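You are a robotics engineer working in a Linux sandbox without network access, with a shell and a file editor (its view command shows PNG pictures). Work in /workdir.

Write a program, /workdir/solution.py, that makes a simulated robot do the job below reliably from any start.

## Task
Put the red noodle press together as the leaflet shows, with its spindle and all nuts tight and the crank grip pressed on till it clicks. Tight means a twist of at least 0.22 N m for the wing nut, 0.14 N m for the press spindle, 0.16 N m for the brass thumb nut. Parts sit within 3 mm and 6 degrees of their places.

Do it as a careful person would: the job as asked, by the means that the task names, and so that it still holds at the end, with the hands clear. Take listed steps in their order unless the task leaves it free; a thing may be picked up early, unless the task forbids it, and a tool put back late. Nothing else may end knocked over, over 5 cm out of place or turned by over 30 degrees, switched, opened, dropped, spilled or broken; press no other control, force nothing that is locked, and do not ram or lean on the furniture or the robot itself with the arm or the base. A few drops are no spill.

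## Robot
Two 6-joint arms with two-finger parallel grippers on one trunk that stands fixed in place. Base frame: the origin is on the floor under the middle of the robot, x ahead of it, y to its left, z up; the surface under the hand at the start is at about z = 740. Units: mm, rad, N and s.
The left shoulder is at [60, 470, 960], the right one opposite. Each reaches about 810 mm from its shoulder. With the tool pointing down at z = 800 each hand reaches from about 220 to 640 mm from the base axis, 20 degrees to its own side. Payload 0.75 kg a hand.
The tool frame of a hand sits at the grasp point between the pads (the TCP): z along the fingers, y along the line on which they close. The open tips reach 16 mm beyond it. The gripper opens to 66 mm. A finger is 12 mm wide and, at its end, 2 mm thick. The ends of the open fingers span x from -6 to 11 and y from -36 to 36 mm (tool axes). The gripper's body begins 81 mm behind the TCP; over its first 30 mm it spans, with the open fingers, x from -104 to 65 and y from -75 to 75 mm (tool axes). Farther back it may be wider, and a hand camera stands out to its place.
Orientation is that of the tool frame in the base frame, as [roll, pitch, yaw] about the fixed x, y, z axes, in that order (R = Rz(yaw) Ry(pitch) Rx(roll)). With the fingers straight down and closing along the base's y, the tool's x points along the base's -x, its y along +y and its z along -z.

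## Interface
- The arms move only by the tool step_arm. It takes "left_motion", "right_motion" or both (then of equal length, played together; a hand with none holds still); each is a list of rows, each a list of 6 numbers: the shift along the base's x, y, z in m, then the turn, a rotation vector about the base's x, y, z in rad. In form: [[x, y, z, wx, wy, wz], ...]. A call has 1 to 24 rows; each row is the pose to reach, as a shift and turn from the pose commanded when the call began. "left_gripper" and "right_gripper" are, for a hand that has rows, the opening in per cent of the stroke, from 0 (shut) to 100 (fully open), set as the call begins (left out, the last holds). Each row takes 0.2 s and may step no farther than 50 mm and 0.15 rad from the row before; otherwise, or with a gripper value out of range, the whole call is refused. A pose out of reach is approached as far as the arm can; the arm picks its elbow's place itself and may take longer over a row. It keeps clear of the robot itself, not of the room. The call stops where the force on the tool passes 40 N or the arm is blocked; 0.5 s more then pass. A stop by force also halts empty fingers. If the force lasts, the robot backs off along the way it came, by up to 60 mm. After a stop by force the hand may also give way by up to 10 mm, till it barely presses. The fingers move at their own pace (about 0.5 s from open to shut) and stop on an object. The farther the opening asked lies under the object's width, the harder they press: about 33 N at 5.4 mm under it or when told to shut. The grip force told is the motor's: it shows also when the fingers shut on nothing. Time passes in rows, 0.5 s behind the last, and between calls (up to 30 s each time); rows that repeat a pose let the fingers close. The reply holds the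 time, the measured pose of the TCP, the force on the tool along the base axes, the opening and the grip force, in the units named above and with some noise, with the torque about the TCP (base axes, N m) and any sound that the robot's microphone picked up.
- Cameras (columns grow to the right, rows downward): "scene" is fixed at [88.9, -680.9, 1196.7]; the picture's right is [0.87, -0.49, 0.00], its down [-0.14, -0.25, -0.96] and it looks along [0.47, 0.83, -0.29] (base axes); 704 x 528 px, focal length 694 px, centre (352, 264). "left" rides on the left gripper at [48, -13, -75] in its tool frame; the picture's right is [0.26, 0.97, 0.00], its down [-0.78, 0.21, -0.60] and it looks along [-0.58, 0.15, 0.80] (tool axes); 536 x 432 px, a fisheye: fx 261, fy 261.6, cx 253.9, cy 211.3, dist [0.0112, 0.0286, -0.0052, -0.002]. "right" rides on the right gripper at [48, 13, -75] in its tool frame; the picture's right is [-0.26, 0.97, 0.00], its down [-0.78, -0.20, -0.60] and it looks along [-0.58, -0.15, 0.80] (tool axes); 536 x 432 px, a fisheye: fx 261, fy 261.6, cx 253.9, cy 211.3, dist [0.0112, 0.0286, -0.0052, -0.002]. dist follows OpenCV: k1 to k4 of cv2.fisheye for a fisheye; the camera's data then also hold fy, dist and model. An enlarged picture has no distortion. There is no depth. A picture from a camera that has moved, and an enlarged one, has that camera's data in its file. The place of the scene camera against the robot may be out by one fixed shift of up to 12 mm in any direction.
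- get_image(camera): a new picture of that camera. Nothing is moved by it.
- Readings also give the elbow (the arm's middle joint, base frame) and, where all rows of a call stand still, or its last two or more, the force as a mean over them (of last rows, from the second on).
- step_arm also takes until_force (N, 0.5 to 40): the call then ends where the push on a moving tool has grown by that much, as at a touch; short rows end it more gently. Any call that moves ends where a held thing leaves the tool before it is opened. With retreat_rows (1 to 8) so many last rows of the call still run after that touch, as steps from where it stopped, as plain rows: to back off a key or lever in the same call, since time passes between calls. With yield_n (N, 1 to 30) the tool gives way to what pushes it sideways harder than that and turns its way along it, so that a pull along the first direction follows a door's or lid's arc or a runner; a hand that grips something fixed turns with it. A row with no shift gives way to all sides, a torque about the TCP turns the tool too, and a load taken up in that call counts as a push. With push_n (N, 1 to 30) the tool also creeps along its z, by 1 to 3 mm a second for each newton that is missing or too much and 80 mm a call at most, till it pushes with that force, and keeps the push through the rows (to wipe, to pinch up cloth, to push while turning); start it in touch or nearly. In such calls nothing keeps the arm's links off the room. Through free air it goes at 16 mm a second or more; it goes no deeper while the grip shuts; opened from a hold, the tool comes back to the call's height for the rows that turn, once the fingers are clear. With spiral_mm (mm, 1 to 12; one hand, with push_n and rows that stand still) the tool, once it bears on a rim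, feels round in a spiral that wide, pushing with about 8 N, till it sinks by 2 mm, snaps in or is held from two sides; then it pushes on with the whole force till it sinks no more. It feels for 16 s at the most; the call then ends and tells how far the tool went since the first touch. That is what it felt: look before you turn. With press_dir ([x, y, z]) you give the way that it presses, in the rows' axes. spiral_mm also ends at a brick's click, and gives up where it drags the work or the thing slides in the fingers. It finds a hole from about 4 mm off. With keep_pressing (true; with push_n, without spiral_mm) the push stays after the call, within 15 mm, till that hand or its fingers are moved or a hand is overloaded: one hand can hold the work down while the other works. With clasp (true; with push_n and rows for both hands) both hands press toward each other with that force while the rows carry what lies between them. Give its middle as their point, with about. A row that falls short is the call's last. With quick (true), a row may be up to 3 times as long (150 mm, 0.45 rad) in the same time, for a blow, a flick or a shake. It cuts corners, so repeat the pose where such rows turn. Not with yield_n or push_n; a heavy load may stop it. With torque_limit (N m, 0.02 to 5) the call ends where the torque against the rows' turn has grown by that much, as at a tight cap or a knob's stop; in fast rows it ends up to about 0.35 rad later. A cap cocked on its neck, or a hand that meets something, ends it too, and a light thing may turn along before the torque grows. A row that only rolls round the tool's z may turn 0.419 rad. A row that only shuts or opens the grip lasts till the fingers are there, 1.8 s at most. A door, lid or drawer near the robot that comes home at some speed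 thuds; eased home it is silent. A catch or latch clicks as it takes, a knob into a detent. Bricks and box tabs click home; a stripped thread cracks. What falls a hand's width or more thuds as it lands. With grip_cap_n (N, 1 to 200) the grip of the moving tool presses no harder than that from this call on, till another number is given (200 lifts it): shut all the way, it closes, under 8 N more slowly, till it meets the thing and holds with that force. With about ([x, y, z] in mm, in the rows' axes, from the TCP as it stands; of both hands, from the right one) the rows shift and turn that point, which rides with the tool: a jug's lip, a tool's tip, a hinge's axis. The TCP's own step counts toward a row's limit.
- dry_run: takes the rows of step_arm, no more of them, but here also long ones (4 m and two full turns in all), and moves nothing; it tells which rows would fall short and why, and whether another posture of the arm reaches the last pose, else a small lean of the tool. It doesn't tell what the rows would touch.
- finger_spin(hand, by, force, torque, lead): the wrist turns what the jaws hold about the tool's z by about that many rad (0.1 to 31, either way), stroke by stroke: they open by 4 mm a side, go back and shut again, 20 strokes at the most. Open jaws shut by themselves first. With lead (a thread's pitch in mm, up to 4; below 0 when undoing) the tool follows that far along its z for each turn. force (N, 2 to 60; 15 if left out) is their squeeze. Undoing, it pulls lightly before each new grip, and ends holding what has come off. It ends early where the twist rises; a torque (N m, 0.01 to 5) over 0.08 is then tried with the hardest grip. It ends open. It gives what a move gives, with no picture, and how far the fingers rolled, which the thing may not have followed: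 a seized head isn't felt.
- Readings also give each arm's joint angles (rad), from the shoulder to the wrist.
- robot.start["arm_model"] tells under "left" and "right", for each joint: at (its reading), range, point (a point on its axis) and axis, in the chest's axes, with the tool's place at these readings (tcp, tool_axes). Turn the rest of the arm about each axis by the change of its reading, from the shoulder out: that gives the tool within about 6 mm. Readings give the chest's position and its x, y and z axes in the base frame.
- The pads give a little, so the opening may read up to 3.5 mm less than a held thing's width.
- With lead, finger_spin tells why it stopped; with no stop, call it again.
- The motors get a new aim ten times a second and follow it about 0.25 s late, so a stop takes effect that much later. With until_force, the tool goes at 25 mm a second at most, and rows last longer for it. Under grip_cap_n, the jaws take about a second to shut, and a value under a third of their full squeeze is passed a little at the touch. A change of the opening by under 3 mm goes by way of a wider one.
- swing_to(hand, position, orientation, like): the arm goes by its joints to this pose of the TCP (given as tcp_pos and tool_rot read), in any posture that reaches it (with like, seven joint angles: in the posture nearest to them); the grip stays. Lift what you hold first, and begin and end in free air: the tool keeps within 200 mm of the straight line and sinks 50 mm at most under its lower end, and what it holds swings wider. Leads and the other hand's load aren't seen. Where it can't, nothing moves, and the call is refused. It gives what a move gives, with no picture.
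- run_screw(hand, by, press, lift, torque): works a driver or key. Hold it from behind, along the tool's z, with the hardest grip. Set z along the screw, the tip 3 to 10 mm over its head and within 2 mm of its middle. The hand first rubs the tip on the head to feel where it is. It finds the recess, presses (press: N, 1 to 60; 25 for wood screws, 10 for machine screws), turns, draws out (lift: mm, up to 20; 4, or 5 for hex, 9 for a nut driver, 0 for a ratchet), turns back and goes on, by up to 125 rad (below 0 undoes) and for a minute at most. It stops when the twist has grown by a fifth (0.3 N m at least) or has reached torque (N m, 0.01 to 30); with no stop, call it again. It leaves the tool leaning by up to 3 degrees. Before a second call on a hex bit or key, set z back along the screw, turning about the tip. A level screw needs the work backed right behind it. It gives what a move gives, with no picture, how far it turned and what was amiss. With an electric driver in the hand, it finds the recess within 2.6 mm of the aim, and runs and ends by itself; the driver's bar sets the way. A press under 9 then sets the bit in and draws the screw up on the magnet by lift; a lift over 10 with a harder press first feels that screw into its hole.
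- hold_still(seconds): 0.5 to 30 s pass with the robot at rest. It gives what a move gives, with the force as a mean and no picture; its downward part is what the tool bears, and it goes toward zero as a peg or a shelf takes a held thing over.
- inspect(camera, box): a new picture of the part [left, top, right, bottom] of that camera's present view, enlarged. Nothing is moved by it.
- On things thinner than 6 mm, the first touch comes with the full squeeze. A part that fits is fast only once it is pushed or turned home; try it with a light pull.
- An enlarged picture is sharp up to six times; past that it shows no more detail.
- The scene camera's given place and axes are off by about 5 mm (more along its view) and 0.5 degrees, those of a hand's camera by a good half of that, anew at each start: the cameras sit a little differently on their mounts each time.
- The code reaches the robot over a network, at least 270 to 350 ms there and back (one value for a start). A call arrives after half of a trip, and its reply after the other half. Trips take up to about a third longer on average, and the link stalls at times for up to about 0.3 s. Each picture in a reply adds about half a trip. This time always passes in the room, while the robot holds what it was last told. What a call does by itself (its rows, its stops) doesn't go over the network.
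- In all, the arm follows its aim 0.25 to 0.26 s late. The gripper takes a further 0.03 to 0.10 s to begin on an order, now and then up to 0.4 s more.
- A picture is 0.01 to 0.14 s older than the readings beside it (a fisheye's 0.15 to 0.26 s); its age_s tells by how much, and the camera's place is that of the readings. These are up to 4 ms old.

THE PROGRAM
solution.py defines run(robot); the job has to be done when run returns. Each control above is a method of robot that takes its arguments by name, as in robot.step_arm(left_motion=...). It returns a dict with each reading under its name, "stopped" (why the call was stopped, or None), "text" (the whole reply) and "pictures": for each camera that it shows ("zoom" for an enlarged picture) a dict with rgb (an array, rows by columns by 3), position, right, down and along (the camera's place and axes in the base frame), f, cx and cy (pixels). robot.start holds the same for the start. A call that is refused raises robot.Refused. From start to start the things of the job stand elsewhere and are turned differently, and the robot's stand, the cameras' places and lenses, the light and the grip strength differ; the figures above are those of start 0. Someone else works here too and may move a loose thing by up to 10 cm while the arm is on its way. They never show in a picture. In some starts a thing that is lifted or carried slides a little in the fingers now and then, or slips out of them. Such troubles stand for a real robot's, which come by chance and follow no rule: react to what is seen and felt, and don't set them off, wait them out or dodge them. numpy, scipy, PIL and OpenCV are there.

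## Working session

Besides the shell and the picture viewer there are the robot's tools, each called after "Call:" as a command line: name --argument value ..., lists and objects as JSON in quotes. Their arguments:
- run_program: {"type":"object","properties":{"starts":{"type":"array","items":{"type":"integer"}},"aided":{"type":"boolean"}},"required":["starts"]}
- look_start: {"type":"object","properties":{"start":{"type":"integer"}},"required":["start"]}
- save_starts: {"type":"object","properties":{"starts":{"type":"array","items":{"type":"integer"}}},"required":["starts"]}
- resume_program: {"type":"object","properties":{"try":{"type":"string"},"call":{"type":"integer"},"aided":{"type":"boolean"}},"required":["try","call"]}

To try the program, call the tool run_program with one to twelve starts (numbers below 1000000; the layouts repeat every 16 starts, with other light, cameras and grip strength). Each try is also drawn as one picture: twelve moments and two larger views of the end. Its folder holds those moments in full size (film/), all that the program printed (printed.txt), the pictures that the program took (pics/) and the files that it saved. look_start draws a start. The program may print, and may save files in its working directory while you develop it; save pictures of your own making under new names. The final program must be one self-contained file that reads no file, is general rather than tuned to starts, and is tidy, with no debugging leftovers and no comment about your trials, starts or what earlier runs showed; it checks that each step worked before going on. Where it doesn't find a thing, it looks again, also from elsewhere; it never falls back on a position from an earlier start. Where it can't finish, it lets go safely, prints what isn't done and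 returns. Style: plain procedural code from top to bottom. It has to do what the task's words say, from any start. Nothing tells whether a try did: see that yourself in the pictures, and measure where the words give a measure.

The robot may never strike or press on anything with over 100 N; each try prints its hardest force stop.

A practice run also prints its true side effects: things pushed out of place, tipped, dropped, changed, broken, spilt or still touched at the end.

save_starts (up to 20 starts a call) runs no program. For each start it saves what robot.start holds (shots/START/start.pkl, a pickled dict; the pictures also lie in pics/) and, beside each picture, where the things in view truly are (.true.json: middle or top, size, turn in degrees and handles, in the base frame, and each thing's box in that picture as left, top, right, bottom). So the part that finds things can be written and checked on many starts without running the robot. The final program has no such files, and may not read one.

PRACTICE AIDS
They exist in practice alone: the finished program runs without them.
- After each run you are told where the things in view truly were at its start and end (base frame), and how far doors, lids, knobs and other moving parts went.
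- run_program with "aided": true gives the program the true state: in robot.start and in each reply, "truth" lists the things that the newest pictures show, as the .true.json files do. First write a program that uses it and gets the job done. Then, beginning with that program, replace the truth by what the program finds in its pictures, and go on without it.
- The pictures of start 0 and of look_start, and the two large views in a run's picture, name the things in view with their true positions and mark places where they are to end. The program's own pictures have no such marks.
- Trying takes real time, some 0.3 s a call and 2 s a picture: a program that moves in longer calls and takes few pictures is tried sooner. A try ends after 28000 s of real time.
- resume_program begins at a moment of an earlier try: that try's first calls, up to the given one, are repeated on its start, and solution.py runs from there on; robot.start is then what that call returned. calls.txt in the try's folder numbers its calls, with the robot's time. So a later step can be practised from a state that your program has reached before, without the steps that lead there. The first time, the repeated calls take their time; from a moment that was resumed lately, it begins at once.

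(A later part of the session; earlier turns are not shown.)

```bash
cd /workdir; cat devsrc/harness.py devsrc/m2.py devsrc/m7.py; cat dev.py; cat /tmp/t2.py
```

```text
# ================================================================ DEV HARNESS
import pickle, time, traceback, os
np.set_printoptions(suppress=True, linewidth=220, precision=2)
DEV = {"calls": 0, "views": [], "clock": 0, "shots": 0, "truth": None, "readings": [], "overlay": True}
def log(*a):
    with open("log.txt", "a") as f: print("%4d %6.1f" % (DEV["calls"], DEV["clock"]), *a, file=f)
class Tap:
    def __init__(self, robot): self.robot, self.start, self.Refused = robot, robot.start, robot.Refused
    def __getattr__(self, name):
        def call(**k):
            DEV["calls"] += 1
            r = getattr(self.robot, name)(**k)
            DEV["clock"] = r.get("clock", DEV["clock"])
            if r.get("truth"): DEV["truth"] = r["truth"]
            if name not in ("inspect", "get_image", "dry_run"):
                DEV["readings"].append((DEV["calls"], name, k, {a: b for a, b in r.items() if a not in ("pictures", "truth")}))
                if r.get("stopped"): log("STOPPED", r["stopped"])
                for key in r:
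                    if "sound" in key or "hear" in key: log("SOUND", key, r[key])
            return r
        return call
def overlay(view, bodies, others=(), label="", before=None):
    im = np.ascontiguousarray((255 * (view["rgb"][:, :, ::-1] / 255.) ** 0.8).astype(np.uint8))
    s = 1.5
    im = cv2.resize(im, None, fx=s, fy=s, interpolation=cv2.INTER_CUBIC)
    for bs, col, n in ((before, (0, 0, 255), 150), (bodies, (0, 255, 0), 350)):
        if bs:
            P, T = visible_edges(view, bs, others, count=n)
            for u in (project(view, P) + 0.5) * s - 0.5: cv2.circle(im, tuple(int(round(a * 4)) for a in u), 3, col, -1, cv2.LINE_AA, 2)
    cv2.putText(im, "%d %s" % (view.get("call", 0), label), (5, 22), 0, 0.7, (255, 255, 0), 2)
    os.makedirs("fits", exist_ok=True)
    DEV["shots"] += 1
    cv2.imwrite("fits/%04d_%03d.jpg" % (view.get("call", 0), DEV["shots"] % 1000), im, [1, 85])
_prepare = prepare
def prepare(picture):
    view = _prepare(picture); view["call"] = DEV["calls"]; DEV["views"].append(view)
    for old in DEV["views"][:-1]:
        pass
    return view
def slim(view): return {k: v for k, v in view.items() if k not in ("rgb", "tone") and not isinstance(k, tuple)}
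_locate = locate
def locate(view, bodies, pivot, freedom, others=(), *a, **k):
    result = _locate(view, bodies, pivot, freedom, others, *a, **k)
    if DEV["overlay"]:
        m = result[0]
        overlay(view, [(b, m @ p) for b, p in bodies], others, "%.2f %s %s" % (result[1], (carry(m, pivot) - pivot).round(1), (rotation_vector(m) * 1000).round()), bodies)
    return result
def dump(job, name):
    DEV["views"][:] = [slim(v) for v in DEV["views"]]
    state = {k: v for k, v in job.items() if k not in ("robot", "views")}
    pickle.dump({"job": state, "calls": DEV["calls"]}, open("job_%s.pkl" % name, "wb"))
    pickle.dump({"views": DEV["views"], "readings": DEV["readings"]}, open("trace.pkl", "wb"))
    log("== saved", name, "at call", DEV["calls"])
def restore(robot, path):
    saved = pickle.load(open(path, "rb"))
    job = saved["job"]; job["robot"] = robot; DEV["calls"] = saved["calls"]
    return job
def guarded(main):
    def run(robot):
        DEV["truth"] = robot.start.get("truth")
        try: main(Tap(robot))
        except Exception:
            log(traceback.format_exc()); print(traceback.format_exc()[-150:])
        pickle.dump({"views": [slim(v) for v in DEV["views"]], "readings": DEV["readings"]}, open("trace.pkl", "wb"))
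    return run

def spy(name, show):
    inner = globals()[name]
    def outer(*a, **k):
        result = inner(*a, **k)
        try: log(" ", name, show(result, *a, **k))
        except Exception as e: log("spy error", name, repr(e))
        return result
    globals()[name] = outer
def r1(x): return np.round(np.asarray(x, float), 1).tolist()
def pose6(p): return "%s %s" % (r1(p[:3, 3]), r1(rotation_vector(p) / DEG))
spy("settle", lambda r, job, arm, pose, within, *a: "miss %.2f/%.1f F%s" % (r, within, r1(arm["force"])))
spy("lower", lambda r, job, arm, goal, a, b: "%.1f>%.1f behind %.1f side %s F%s" % (a, b, r, r1((tool_now(arm) @ arm["load"][1] - goal @ arm["load"][1])[:2, 3]), r1(arm["force"])))
spy("feel_round", lambda r, job, arm, goal, a, b: "r%.1f behind %.1f side %s F%s" % (b, r, r1((tool_now(arm) @ arm["load"][1] - goal @ arm["load"][1])[:2, 3]), r1(arm["force"])))
spy("set_grip", lambda r, job, arm, o: "%s -> %s" % (o, arm["opening"]))
spy("sight_seated", lambda r, job, arm, name: "%s %s lean %.1f share %.2f" % (name, r1(r[0]), r[1] / DEG, r[2]))
spy("plan_move", lambda r, job, name: "%s %s az %.0f tilt %.0f to %s %s" % (name, r[0]["hand"], (yaw_of(job["things"][name]) + r[1]) / DEG, r[2] / DEG, pose6(r[3]), r[4]))
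_locate2 = locate
def locate(view, bodies, pivot, *a, **k):
    import sys
    r = _locate2(view, bodies, pivot, *a, **k)
    log("    fit in", sys._getframe(1).f_code.co_name, "%.2f" % r[1], r1(carry(r[0], pivot) - pivot), r1(rotation_vector(r[0]) / DEG), "sd", r1(np.sqrt(np.diag(r[2]))[:3]))
    return r
def show_truth(word):
    for t in DEV["truth"] or []:
        if word in t["name"]: log("    TRUTH", t["name"], t["centre"], t["yaw"], t["tilt"], t["foot_top_z"])
def truth_now(job, word):
    if DEV["truth"] is None: return ""
    job["robot"].get_image(camera="scene")
    return [(t["foot_top_z"][0], t["yaw"], t["tilt"]) for t in DEV["truth"] if word in t["name"] and t["centre"][2] > 850]
spy("turn", lambda r, job, arm, kind, start, axis, angle, *a: "%.0f F%s Mz%.2f w%.1f dz%.1f %s" % (angle / DEG, r1(arm["force"]), arm["moment"][2], arm["opening"], (tool_now(arm) - r)[2, 3], truth_now(job, kind) if DEV.get("turns") and angle > 0.2 else ""))
spy("sight_on_thread", lambda r, job, arm, name, pose: "%s yaw %.0f" % (r1((r - seat_of(job, name))[:3, 3]), yaw_of(r) / DEG))
spy("stroke_ranges", lambda r, *a: {k: r1(np.array(v) / DEG) for k, v in r.items()})
def main(robot):
    job = start_job(robot)
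    survey(job)
    log({k: r1(np.r_[p[:2, 3], yaw_of(p) / DEG]) for k, p in job["things"].items()})
    dump(job, "survey")
    for name in PARTS[:6]:
        for attempt in range(5):
            try:
                add_part(job, name); break
            except Setback as e:
                log("SETBACK", e); recover(job, name)
        else: return
        show_truth(kind_of(name))
        dump(job, name.replace(" ", ""))
run = guarded(main)
def extra(reply): return [l[:150] for l in reply["text"].split("\n") if not l.startswith(("left", "right", "chest", "clock"))]
def main(robot):
    job = restore(robot, "/workdir/runs/020_start1/job_eight.pkl"); DEV["turns"] = True
    job["things"]["spindle"][2, 3] = 922
    name = "spindle"
    arm = screw_down(job, job["arms"]["right"], name)
    sight_seated(job, arm, name); job["fitted"].append(name); log(truth_now(job, name)); dump(job, "spindle")
    name = "wheel"
    arm, seat = bring(job, name); fit_part(job, arm, seat); let_go(job, arm)
    sight_seated(job, arm, name); job["fitted"].append(name); log(truth_now(job, name)); dump(job, "wheel")
    name = "crank grip"
    arm, seat = bring(job, name); goal = fit_part(job, arm, seat); log(truth_now(job, name)); job["goal"] = goal; dump(job, "gripon")
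    joints = joints_for(arm, shifted(goal, -4 * UP))
    for force in range(3, 34, 3):
        reply = drive(job, arm, [joints] * 2, since=joints, push=(force - 1.5, force))
        log("push", force, r1(arm["force"]), r1((tool_now(arm) - goal)[:3, 3]), r1(rotation_vector(tool_now(arm) @ inverse(goal)) / DEG), truth_now(job, name), extra(reply))
        if reply["stopped"] or "click" in reply["text"] or height_above(arm, goal) < -9: break
    if not reply["stopped"]: go(job, arm, [joints] * 3, since=joints, push=(force * 0.6, force * 0.3, 0))
    let_go(job, arm); sight_seated(job, arm, name); job["fitted"].append(name); log(truth_now(job, name)); dump(job, "grip")
    name = "thumb nut"
    arm, seat = bring(job, name); goal = fit_part(job, arm, seat); log(truth_now(job, name)); start_thread(job, arm, goal); dump(job, "thumbon")
    arm = screw_down(job, arm, name)
    sight_seated(job, arm, name); job["fitted"].append(name); log(truth_now(job, name)); dump(job, "thumb")
run = guarded(main)
import pickle,glob,json,sys,time
for f in sorted(glob.glob('/workdir/src/[a-y]_*.py')): exec(compile(open(f).read(),f,'exec'))
np.set_printoptions(suppress=True,linewidth=200,precision=2)
def draw(view,bodies,others=(),im=None,col=(0,255,0),scale=2,gamma=0.8):
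    if im is None: im=cv2.resize((255*(view['rgb'][:,:,::-1]/255.)**gamma).astype(np.uint8),None,fx=scale,fy=scale,interpolation=cv2.INTER_CUBIC)
    if bodies:
        P,T=visible_edges(view,bodies,others,count=700)
        for u in (project(view,P)+0.5)*scale-0.5: cv2.circle(im,tuple(int(round(a*4)) for a in u),3,col,-1,cv2.LINE_AA,2)
    return im
def sheet(ims,cols,path='/tmp/a.png',width=1600):
    h=max(i.shape[0] for i in ims); w=max(i.shape[1] for i in ims); W=np.zeros((h*((len(ims)+cols-1)//cols),w*cols,3),np.uint8)
    for k,i in enumerate(ims): W[k//cols*h:k//cols*h+i.shape[0],k%cols*w:k%cols*w+i.shape[1]]=i
    if W.shape[1]>width: W=cv2.resize(W,None,fx=width/W.shape[1],fy=width/W.shape[1],interpolation=cv2.INTER_AREA)
    cv2.imwrite(path,W)
def loadpic(p):
    c=json.load(open(p[:-4]+'.json')); c={k:(np.array(v) if isinstance(v,list) else v) for k,v in c.items()}; c['rgb']=cv2.imread(p)[:,:,::-1].copy(); return prepare(c)
def load_views(run):
    t=pickle.load(open(run+'/trace.pkl','rb')); files=[f for f in sorted(glob.glob(run+'/pics/*.png'),key=lambda f:int(f.split('/')[-1].split('_')[0])) if '/000_' not in f]
    vs=[v for v in t['views'] if v['call']>0 and not (abs(v['f']-694)<25 and 'hand' not in v and v['cx']==352)]
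    assert len(vs)==len(files),(len(vs),len(files))
    out=[]
    for v,f in zip(vs,files):
        v=dict(v); v['rgb']=cv2.imread(f)[:,:,::-1].copy(); v['tone']=cv2.GaussianBlur(v['rgb'].astype(np.float32)+25,(0,0),0.9); v['file']=f; out.append(v)
    return out
def load_job(run,name): return pickle.load(open(run+'/job_%s.pkl'%name,'rb'))['job']
def truth_of(start):
    T={}
    for f in glob.glob('/workdir/shots/%d/pics/*.true.json'%(start%16)):
        for t in json.load(open(f))['things']: T[(t['name'],tuple(t['centre']))]=t
    out={}
    for t in T.values():
        k=[k for k in ('sieve','noodle die','ring','barrel','piston','cross head','wing nut','spindle','wheel','thumb nut','crank grip','tub') if k in t['name']]
        if not k: continue
        k=k[0].replace('noodle ',''); out.setdefault(k,[]).append(t)
    return out
def true_job(start):
    job=load_job('/workdir/runs/008_start17','cal'); tr=truth_of(start); T=job['things']={}
    for arm in job['arms'].values(): arm['offsets']=np.zeros(6)
    sp=tr['spindle'][0]['centre']; T['stand']=upright(sp[0]+60.5,sp[1]+195.2,TABLE); T['block']=upright(sp[0],sp[1],TABLE)
    for k,l in tr.items():
        for i,t in enumerate(l):
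            if k=='tub': continue
            yaw=(t['yaw']+(90 if k in('sieve','cross head') else 0))*DEG
            T[k+(' %d'%(i+1) if k=='wing nut' else '')]=upright(*t['centre'][:2],TABLE+4*(k=='spindle'),yaw)@frame((26.5*(k=='sieve'),0,0))
    for i,(x,y) in enumerate([(x,y) for x in(-180,-85,10) for y in (-304,-392)]): T['tub %d'%i]=T['stand']@frame((x,y,0))
    job['headroom']=40
    return job
def run_views(run):
    "views of a (resumed) run, by call number"
    t=pickle.load(open(run+'/trace.pkl','rb')); out={}
    calls=[l.split() for l in open(run+'/calls.txt')]
    files=[f for f in sorted(glob.glob(run+'/pics/*.png'),key=lambda f:int(f.split('/')[-1].split('_')[0])) if '/000_' not in f and 'scene' not in f]
    vs=[v for v in t['views'] if v['call']>0 and 'hand' in v]
    files=files[len(files)-len(vs):]
    for v,f in zip(vs,files):
        v=dict(v); v['rgb']=cv2.imread(f)[:,:,::-1].copy(); v['tone']=cv2.GaussianBlur(v['rgb'].astype(np.float32)+25,(0,0),0.9); v['file']=f; out[v['call']]=v
    return out
def refine(make,params,items,steps,rounds=2,free=(1,1,1,0.01,0.01,0.05),pivot=(0,0,0)):
    "items: [view,pose,screens]; coordinate search on the shape's numbers"
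    def score(p,keep=False):
        body=make(**p); tot=[]
        for it in items:
            m,s,_=fit(it[0],[(body,it[1])],carry(it[1],pivot),np.diag(free),it[2],(8,4,3)); tot.append(s)
            if keep: it[1]=m@it[1]
        return np.mean(tot) if not keep else np.round(tot,2)
    print('start',score(params,True))
    for r in range(rounds):
        for k,st in steps.items():
            c=[(score({**params,k:params[k]+d*st/(1+r)}),params[k]+d*st/(1+r)) for d in (-2,-1,0,1,2)]
            params[k]=round(max(c)[1],2); score(params,True)
        print(params,score(params,True),flush=True)
    return make(**params)
exec(open('/workdir/dev.py').read())
for s in map(int,sys.argv[1:]):
    job=true_job(s); job['fitted']=[]; t=time.time(); txt=''
    for name in PARTS:
        txt+=' | '+name[:2]+name[-1]
        for k in range(3):
            try: arm,az,ti,pose,final=plan_move(job,name)
            except Setback: txt+=' FAIL'; job['things'][name]=seat_of(job,name); break
            txt+=' %s%.0f/%.0f:%.1f'%(arm['hand'][0],wrap(yaw_of(pose)+az)/DEG,ti/DEG,job['cost']); job['things'][name]=pose
            if final: break
        job['fitted'].append(name)
    print(s,'%.0fs'%(time.time()-t),txt,flush=True)
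```

```bash
cd /workdir; grep -n "crank\|push\|SOUND\|wheel" runs/021_start1/log.txt | cut -c1-230 | head -40; sed -n '/saved wheel/,/saved gripon/p' runs/021_start1/log.txt | cut -c1-160; python3 - <<'E'
import pickle
t=pickle.load(open('/workdir/runs/021_start1/trace.pkl','rb'))
for c,n,k,r in t['readings']:
    if r.get('heard'): print(c,repr(r['heard']))
print(list(r.keys()))
E
```

```text
23: 583 1143.5   plan_move wheel right az -22 tilt 42 to [514.4, -32.2, 1018.5] [0.0, 0.0, -51.2] True
57: 634 1263.3   sight_seated wheel [-0.6, 1.5, 0.4] lean 0.1 share 0.58
59: 635 1263.3 == saved wheel at call 635
60: 635 1263.3   plan_move crank grip left az 0 tilt 55 to [538.9, -62.5, 1028.8] [0.0, 0.0, -51.7] True
71: 660 1309.9 SOUND heard snap
72: 661 1309.9 push 3 [2.3, -2.3, 3.4] [-0.7, -0.4, -5.1] [0.1, -0.2, -0.0] [(1028.0, 28.0, 1)] ['heard: snap']
73: 663 1311.8 push 6 [4.2, -4.1, 8.4] [-0.6, -0.3, -6.0] [0.1, -0.4, -0.1] [(1027.0, 28.0, 2)] []
74: 665 1313.5 push 9 [0.4, 0.9, 9.8] [-0.7, -0.1, -6.0] [0.1, -0.3, 0.0] [(1026.0, 28.0, 2)] []
75: 667 1315.3 push 12 [-0.6, 1.8, 14.1] [-0.4, -0.3, -6.7] [0.2, -0.3, 0.0] [(1026.0, 28.0, 3)] []
76: 669 1317.0 push 15 [-1.2, 1.7, 15.7] [-0.6, -0.0, -18.3] [1.2, 0.9, -0.1] [(1024.0, 22.0, 6)] []
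77: 670 1319.0 SOUND heard pop
81: 673 1322.8   sight_seated crank grip [0.3, -0.9, 1.5] lean 0.3 share 0.69
 635 1263.3 == saved wheel at call 635
 635 1263.3   plan_move crank grip left az 0 tilt 55 to [538.9, -62.5, 1028.8] [0.0, 0.0, -51.7] True
 638 1275.5     fit in sight_part 0.69 [-0.9, 0.8, 1.1] [0.0, -0.0, 0.0] sd [0.3, 0.1, 0.1]
 644 1283.8   settle miss 0.97/0.9 F[-0.5, 0.2, -3.0]
 645 1285.1   set_grip 0 -> 15.6
 649 1295.6     fit in sight_load 0.70 [0.1, 0.5, -0.8] [-0.6, -0.3, -0.0] sd [0.3, 0.3, 0.1]
 649 1295.6     fit in sight_press 0.60 [1.2, -1.7, 0.4] [-0.1, -0.2, 0.2] sd [0.2, 0.1, 0.1]
 656 1304.6   settle miss 2.73/0.6 F[3.9, -2.6, -0.8]
 657 1306.5   lower 19.0>7.0 behind 5.4 side [-0.1, -0.5] F[10.7, -11.3, 5.2]
 658 1308.1   lower 7.0>-4.0 behind 2.7 side [0.2, -0.8] F[9.3, -9.4, 4.2]
 659 1308.1 [(1031.0, 28.0, 0)]
 659 1308.1 == saved gripon at call 659
660 'snap'
670 'pop'
['stopped', 'text', 'clock', 'left_tcp_pos', 'left_tool_rot', 'left_force', 'left_moment', 'left_gripper_width', 'left_grip_force', 'left_joint angles', 'left_elbow', 'right_tcp_pos', 'right_tool_rot', 'right_force', 'right_moment', 'right_gripper_width', 'right_grip_force', 'right_joint angles', 'right_elbow', "left joints allow a turn about the tool's z of", 'chest position', 'chest axes']
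```

View /workdir/start0/pics/000_scene.png

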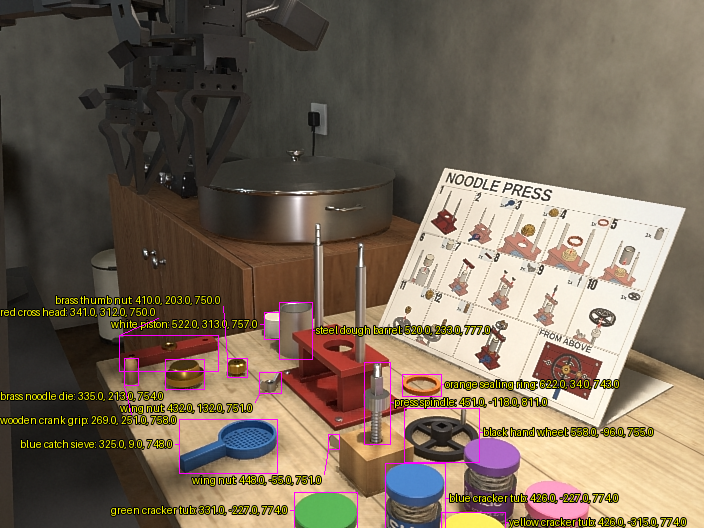

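```bash
cd /workdir; grep "turn \|sight_on_thread \[\|stroke_r" runs/021_start1/log.txt | grep -v "fit in" | awk '{ $1="";$2=""; print }' | sed 's/sight_on_thread//; s/turn//' | paste - - | cut -c1-150 | awk 'NR<=9 || NR%3==0 || NR>42'; grep -n "feel_round\|lower" runs/021_start1/log.txt | cut -c1-110 | head -24
```

```text
  stroke_ranges {'left': [55.0, 345.0, 65.0], 'right': [55.0, 95.0, 100.0]}	   [0.6, -1.9, 4.1] yaw 141
   100 F[-5.4, -9.3, -2.0] Mz0.07 w27.2 dz-1.0 [(921.0, -48.0, 0)]	   [0.6, -1.9, 3.1] yaw -141
   100 F[-3.6, -8.8, 0.2] Mz0.29 w27.2 dz1.9 [(920.0, -139.0, 0)]	   [0.6, -1.9, 2.2] yaw -143
   100 F[-4.0, -9.4, 0.2] Mz0.33 w27.2 dz2.3 [(920.0, -141.0, 0)]	   [0.6, -1.8, 2.1] yaw -142
   100 F[-3.8, -8.5, 0.2] Mz0.27 w27.2 dz1.9 [(920.0, -141.0, 0)]	   50 F[-11.7, 9.1, -2.0] Mz0.08 w26.9 dz5.1 [(1048.0, 14.0, 0)]
  stroke_ranges {'left': [63.0, 345.0, 65.0], 'right': [55.0, 45.0, 45.0]}	   [-1.2, 0.2, 7.7] yaw 11
   65 F[-6.5, 2.5, -0.2] Mz0.02 w25.2 dz1.5 [(1048.0, -55.0, 0)]	   [-1.1, 0.5, 7.5] yaw 32
   65 F[-7.6, 1.9, 0.2] Mz0.07 w25.2 dz0.6 [(1047.0, -104.0, 0)]	   [-1.2, 0.4, 7.3] yaw 40
   65 F[-10.2, 6.1, -0.4] Mz0.09 w26.9 dz1.5 [(1047.0, -164.0, 0)]	   [-1.3, 0.7, 7.1] yaw 68
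   65 F[-5.3, 2.1, 0.2] Mz0.08 w25.2 dz1.1 [(1046.0, -10.0, 0)]	   [-1.3, 0.5, 6.3] yaw 119
   65 F[-8.6, 4.1, 0.3] Mz0.04 w26.9 dz2.0 [(1046.0, 154.0, 0)]	   [-1.2, 0.7, 5.6] yaw -162
   65 F[-4.5, 0.1, 0.1] Mz0.06 w25.2 dz1.8 [(1045.0, -54.0, 0)]	   [-1.3, 0.6, 4.9] yaw -100
   65 F[-10.3, 6.2, -0.5] Mz0.08 w26.9 dz1.4 [(1044.0, 108.0, 0)]	   [-1.2, 0.1, 4.1] yaw -38
   65 F[-6.2, 1.9, 0.0] Mz0.03 w25.2 dz1.1 [(1044.0, -100.0, 0)]	   [-1.3, 0.8, 3.5] yaw -11
   65 F[-8.3, 3.5, -0.3] Mz0.03 w26.9 dz1.3 [(1043.0, 64.0, 0)]	   [-1.1, 0.7, 2.7] yaw 64
   65 F[-6.4, 2.0, -0.2] Mz0.07 w25.2 dz1.6 [(1042.0, -144.0, 0)]	   [-1.3, 0.4, 2.2] yaw 122
   65 F[-9.0, 4.8, 0.7] Mz0.06 w25.2 dz0.5 [(1042.0, 35.0, 0)]	   [-1.3, 0.5, 1.4] yaw 165
   65 F[-9.2, 4.0, 0.4] Mz0.06 w26.9 dz2.0 [(1041.0, -163.0, 0)]	   [-1.3, 0.5, 0.9] yaw -134
   65 F[-0.3, -7.1, -1.1] Mz0.42 w25.2 dz2.3 [(1040.0, 65.0, 0)]	   [-1.3, 0.5, 0.3] yaw -71
30: 603 1180.4   lower 38.0>26.0 behind 10.9 side [-0.9, 1.4] F[6.5, 6.2, 6.8]
31: 604 1185.7   feel_round r1.5 behind -1.0 side [-0.5, -0.3] F[-5.1, -5.4, -3.2]
32: 605 1187.5   lower 26.0>12.0 behind 10.3 side [-0.5, 0.1] F[4.6, 5.1, 5.9]
33: 606 1192.8   feel_round r1.5 behind 9.4 side [-1.2, 0.4] F[-9.2, -8.6, -1.4]
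34: 607 1198.1   feel_round r3.0 behind -0.3 side [-0.9, -0.7] F[-1.7, -2.4, -0.3]
35: 608 1200.1   lower 12.0>-4.0 behind 6.7 side [-1.2, 0.1] F[-0.1, -1.9, 6.8]
36: 609 1205.4   feel_round r1.5 behind 6.8 side [-1.2, -0.1] F[-4.8, -4.2, 2.0]
37: 610 1210.8   feel_round r3.0 behind 6.8 side [-1.3, -0.3] F[-3.7, -4.6, 0.4]
41: 617 1221.1   lower 38.0>26.0 behind 2.8 side [0.1, -0.8] F[6.6, 7.2, 2.8]
42: 618 1223.0   lower 26.0>12.0 behind 9.8 side [0.1, -0.6] F[3.4, 4.6, 5.8]
43: 619 1228.3   feel_round r1.5 behind 3.6 side [-0.9, -0.9] F[-4.3, -4.7, -0.3]
44: 620 1230.3   lower 12.0>-4.0 behind 6.4 side [-0.7, -0.8] F[-2.9, -2.4, 6.6]
45: 621 1235.6   feel_round r1.5 behind 6.6 side [-1.1, -0.8] F[-7.7, -7.5, -2.6]
46: 622 1240.9   feel_round r3.0 behind 6.6 side [-0.7, -0.7] F[-1.1, -1.2, 2.9]
50: 628 1249.6   lower 38.0>26.0 behind 0.2 side [0.4, -1.2] F[9.0, 8.3, 1.8]
51: 629 1251.4   lower 26.0>12.0 behind 9.2 side [0.2, -0.9] F[5.5, 5.6, 5.9]
52: 630 1256.7   feel_round r1.5 behind 2.9 side [-1.5, -0.7] F[-6.6, -6.1, -4.2]
53: 631 1258.8   lower 12.0>-4.0 behind 5.7 side [-0.3, -0.4] F[-0.9, -1.5, 7.2]
67: 657 1306.5   lower 19.0>7.0 behind 5.4 side [-0.1, -0.5] F[10.7, -11.3, 5.2]
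68: 658 1308.1   lower 7.0>-4.0 behind 2.7 side [0.2, -0.8] F[9.3, -9.4, 4.2]
91: 689 1351.9   lower 9.0>-4.0 behind 11.5 side [0.2, -0.4] F[5.5, -9.3, 5.7]
92: 690 1357.2   feel_round r1.5 behind 11.5 side [0.4, -0.3] F[6.0, -10.1, 6.8]
93: 691 1362.5   feel_round r3.0 behind 4.8 side [-0.9, 1.4] F[2.2, -7.0, 5.0]
```

```bash
cd /workdir; cat devsrc/m5.py | cut -c1-200 | head -40; for r in 016 017 019; do echo == $r; grep -v "fit in\|settle\|set_grip" runs/${r}_start1/log.txt | cut -c1-170 | head -22; done
```

```text
def tr(job, word):
    job["robot"].get_image(camera="scene")
    return [(t["foot_top_z"][0], t["yaw"]) for t in DEV["truth"] if word in t["name"] and t["centre"][2] > 900][0]
def fm(arm, axis):
    return "F%s M%s w%.1f" % (r1(arm["force"]), arm["moment"], arm["opening"])
def extra(reply): return [l[:150] for l in reply["text"].split("\n") if not l.startswith(("left", "right", "chest", "clock"))]
def main(robot):
    job = restore(robot, "/workdir/runs/017_start1/job_snug.pkl")
    name, kind = "wing nut 1", "wing nut"
    axis = job["things"][name][:3, 3].copy(); axis[2] = 956.5
    def grip_at(azimuth): return shifted(frame(axis) @ grip_pose(kind, azimuth, tilt), 6 * np.array([np.cos(azimuth), np.sin(azimuth), 0]))
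    def series(azimuth, n, shut, lift=0):
        grip = shifted(grip_at(azimuth * DEG), lift * UP)
        glide(job, arm, drawn_back(grip, 0.3)); settle(job, arm, grip, 0.8)
        if shut: drive(job, arm, [], 0, wait=1, grip_cap_n=200); log("closed", fm(arm, axis), tr(job, "wing"))
        mz = []
        for k in range(n):
            path = swing(arm, grip, axis, 5 * DEG, 0, 0.05); grip = tool_at(arm, path[-1])
            reply = drive(job, arm, path[1:], since=path[0]); mz.append(float(arm["moment"][2]))
            if shut: log("  az", azimuth - 5 * k - 5, fm(arm, axis), r1((tool_now(arm) - grip)[:3, 3]), tr(job, "wing"), extra(reply))
            if reply["stopped"]: break
        if not shut: log("baseline from", azimuth, mz, path[-1].round(2))
        set_grip(job, arm, 52); glide(job, arm, drawn_back(tool_now(arm), 0.3))
    arm = job["arms"]["left"]; tilt = 48 * DEG
    series(-7, 10, False, 5)
    series(-66, 6, True)
    glide(job, arm, drawn_back(tool_now(arm), 1.5))
    arm = job["arms"]["right"]; tilt = 55 * DEG
    travel(job, arm, drawn_back(grip_at(75 * DEG)), 52)
    pose = upright(*axis, tr(job, "wing")[1] * DEG)
    view = photograph(job, arm, rim_of(kind, pose), 25)
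    motion, share, _ = locate(view, [(SHAPES[kind], pose)], axis, freedom_of(kind, pose, 2.5, 0.003, 0.05), view["fingers"])
    axis = carry(motion, axis)
    series(75, 14, False, 5)
    series(75, 14, True)
    dump(job, "tight")
run = guarded(main)
== 016
 223  448.0 turned 120 F[-9.5, 4.2, -0.3] Mz 0.08 w34.0 [0.1, -1.3, -1.9] [(963.0, 150.0)] []
 225  456.0 back [-0.1, -2.0, 2.6]
 228  463.4 turned 119 F[-7.1, 2.9, 4.0] Mz 0.13 w13.9 [0.1, 1.6, 0.4] [(963.0, 60.0)] []
 230  471.0 back [-1.5, 0.7, -3.6]
 233  478.5 turned 119 F[-12.7, 6.6, 0.0] Mz 0.15 w13.9 [0.7, 3.2, -6.9] [(962.0, -76.0)] []
 235  486.2 back [0.6, -1.8, 3.5]
 238  493.7 turned 119 F[-6.5, 2.3, 2.9] Mz 0.13 w36.4 [-0.1, -0.1, 1.3] [(962.0, 165.0)] []
 240  501.4 back [-0.8, 1.0, -2.5]
 243  508.9 turned 119 F[-8.1, 4.4, 0.1] Mz 0.11 w13.9 [-0.2, 0.3, -4.5] [(961.0, 60.0)] []
 245  516.6 back [-0.3, -0.3, -1.0]
 248  523.9 turned 119 F[-11.3, 7.9, 0.3] Mz 0.11 w13.9 [0.3, 2.9, -3.3] [(961.0, -76.0)] []
 250  531.5 back [0.7, 0.3, 0.0]
 253  538.6 turned 119 F[-8.6, 4.1, -1.0] Mz 0.08 w35.7 [-0.1, -0.2, -1.3] [(961.0, 162.0)] []
 255  546.2 back [0.1, -0.9, 1.0]
 258  553.3 turned 119 F[-8.1, 4.0, 0.5] Mz 0.10 w13.6 [-0.5, 0.4, -1.4] [(960.0, 61.0)] []
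 260  560.9 back [-0.1, -0.7, 0.9]
 263  568.0 turned 119 F[-8.6, 5.7, 1.1] Mz 0.10 w13.9 [0.4, 2.6, -2.5] [(960.0, -75.0)] []
 265  575.6 back [-1.0, 0.8, -1.8]
 268  582.7 turned 119 F[-9.8, 6.0, 0.9] Mz 0.09 w35.7 [0.3, 1.4, -2.9] [(959.0, 161.0)] []
 270  590.3 back [-0.5, 0.7, -2.3]
 273  597.4 turned 119 F[-11.3, 6.7, -1.1] Mz 0.08 w13.9 [0.3, 0.5, -2.5] [(959.0, 61.0)] []
 275  605.1 back [0.5, -1.4, 3.9]
== 017
 299  672.7 after stop [0.1, -0.1, -3.6]
 305  684.4 turned F[-6.4, 4.3, -0.3] Mz -0.02 w14.6 [-0.9, 0.9, -0.8] (957.0, 124.0) [] [-0.97  0.71  0.99  0.79  1.04 -1.24]
 315  704.3 STOPPED stopped in row 1 (left hand): the held thing left the tool; the commanded pose is now the measured one
 316  704.3 turned F[-0.7, 0.9, 1.8] Mz -0.12 w14.6 [1.0, -0.7, 5.0] (957.0, 161.0) ['stopped in row 1 (left hand): the held thing left the tool; the commanded pose is no
 326  720.9 turned F[-5.9, 4.5, 0.7] Mz 0.09 w14.3 [0.0, -1.6, 0.7] (957.0, 84.0) [] [-0.97  0.71  0.99  0.79  1.04 -1.24]
 337  743.0 turned F[-5.4, 1.5, 0.6] Mz 0.06 w36.4 [-0.4, -1.4, -0.6] (956.0, 9.0) [] [-0.97  0.71  0.99  0.79  1.04 -1.24]
 349  767.1 turned F[-7.2, 4.8, -0.4] Mz 0.07 w14.6 [-0.3, -0.3, -0.6] (956.0, -58.0) [] [-0.97  0.71  0.99  0.79  1.04 -1.24]
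 356  786.6 turned F[-5.9, 1.2, 0.1] Mz 0.07 w15.0 [-0.3, -1.9, 0.9] (956.0, -81.0) [] [-0.97  0.71  0.99  0.79  1.04 -1.24]
 364  805.6 STOPPED stopped in row 14 (left hand): the held thing left the tool; the commanded pose is now the measured one
 365  805.6 turned F[2.1, -2.8, 0.9] Mz -0.05 w21.1 [-0.1, -1.9, -0.8] (956.0, -65.0) ['stopped in row 14 (left hand): the held thing left the tool; the commanded pose is
 367  808.7 == saved snug at call 367
 368  808.7 CAP 8 yaw -60.99999999999999 az -60.99999999999999
 374  818.6 STOPPED stopped in row 4 (left hand): the held thing left the tool; the commanded pose is now the measured one
 374  818.6 Traceback (most recent call last):
  File "solution.py", line 1542, in run
    try: main(Tap(robot))
         ~~~~^^^^^^^^^^^^
  File "solution.py", line 1602, in main
    go(job, arm, [], 0, wait=7, grip_cap_n=cap); log("closed", fm(arm, axis), tr(job, "wing"))
    ~~^^^^^^^^^^^^^^^^^^^^^^^^^^^^^^^^^^^^^^^^^
  File "solution.py", line 639, in go
    raise Setback("the %s hand was stopped: %s" % (arm["hand"], reply["stopped"]))
== 019
 379  826.2 baseline from -7 [0.13, 0.09, 0.12, 0.06, 0.08, 0.07, 0.07, 0.06, 0.04, 0.05] [-0.7   0.52  1.31 -0.43  0.54  0.57]
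 386  833.9 closed F[-5.4, 4.4, 0.5] M[ 0.07 -0.03  0.13] w14.6 (956.0, -61.0)
 388  835.9   az -71 F[-8.2, 4.7, 0.5] M[ 0.03 -0.04  0.12] w14.6 [-0.6, -0.6, 1.0] (956.0, -66.0) []
 390  837.6   az -76 F[-8.5, 4.9, 0.4] M[ 0.09 -0.19  0.14] w14.6 [-0.6, -0.7, 1.1] (956.0, -71.0) []
 392  839.4   az -81 F[-7.3, 3.9, 0.3] M[ 0.04 -0.12  0.11] w14.6 [-0.7, -0.6, 1.1] (956.0, -75.0) []
 394  841.1   az -86 F[-7.7, 2.5, 0.3] M[-0.02  0.02  0.11] w14.6 [-0.8, -0.3, 1.1] (956.0, -79.0) []
 396  842.9   az -91 F[-8.1, 4.0, -0.4] M[0.01 0.04 0.11] w14.3 [-0.7, -0.0, 1.3] (956.0, -80.0) []
 398  844.7   az -96 F[-9.1, 4.9, 0.1] M[-0.09  0.13  0.08] w13.9 [-0.6, 0.2, 1.4] (956.0, -78.0) []
 423  883.2 baseline from 75 [0.08, 0.08, 0.12, 0.04, 0.02, 0.04, 0.04, 0.06, 0.05, 0.09, 0.09, 0.11, 0.12, 0.09] [ 1.03  0.85  0.79 -0.89  1.02  1.23]
 433  898.2 closed F[-0.2, 0.9, -0.2] M[ 0.16 -0.02 -0.09] w13.9 (956.0, -83.0)
 435  900.1   az 70 F[6.6, 4.1, 0.6] M[ 0.09 -0.09  0.18] w13.9 [0.0, -0.2, 1.1] (956.0, -88.0) []
 437  901.8   az 65 F[6.3, 4.1, 0.9] M[0.04 0.13 0.25] w13.9 [0.0, -0.1, 1.1] (956.0, -93.0) []
 439  903.6   az 60 F[6.9, 4.4, 0.2] M[-0.01  0.08  0.28] w13.9 [0.3, -0.1, 1.2] (956.0, -97.0) []
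 441  905.4   az 55 F[6.8, 5.1, 0.5] M[-0.01  0.15  0.27] w13.9 [0.3, -0.1, 1.2] (956.0, -102.0) []
 443  907.1   az 50 F[7.2, 5.7, 0.8] M[0.06 0.13 0.39] w13.9 [0.4, 0.1, 1.0] (956.0, -106.0) []
 445  908.9   az 45 F[2.1, 1.0, -1.5] M[ 0.27 -0.12  0.44] w13.9 [-0.0, -0.2, 1.2] (956.0, -111.0) []
 447  910.6   az 40 F[-5.4, -9.6, 0.3] M[ 0.17 -0.1   0.59] w13.9 [0.0, -0.3, 1.2] (956.0, -115.0) []
 449  912.4   az 35 F[-5.6, -10.5, 0.2] M[ 0.2  -0.08  0.75] w13.9 [-0.1, -0.1, 1.0] (956.0, -120.0) []
 451  914.2   az 30 F[-6.8, -11.8, 0.1] M[-0.03  0.06  0.88] w14.3 [-0.2, -0.0, 1.0] (956.0, -124.0) []
 453  916.1   az 25 F[-4.5, -9.3, 0.1] M[-0.17  0.22  1.04] w14.3 [-0.1, -0.2, 1.2] (956.0, -129.0) []
 455  917.9   az 20 F[-5.3, -11.4, -0.3] M[ 0.1  -0.02  1.08] w14.6 [-0.1, -0.2, 1.2] (956.0, -133.0) []
 457  919.7   az 15 F[-6.0, -12.9, 0.6] M[ 0.23 -0.03  1.23] w14.6 [-0.0, -0.2, 1.3] (956.0, -138.0) []
```

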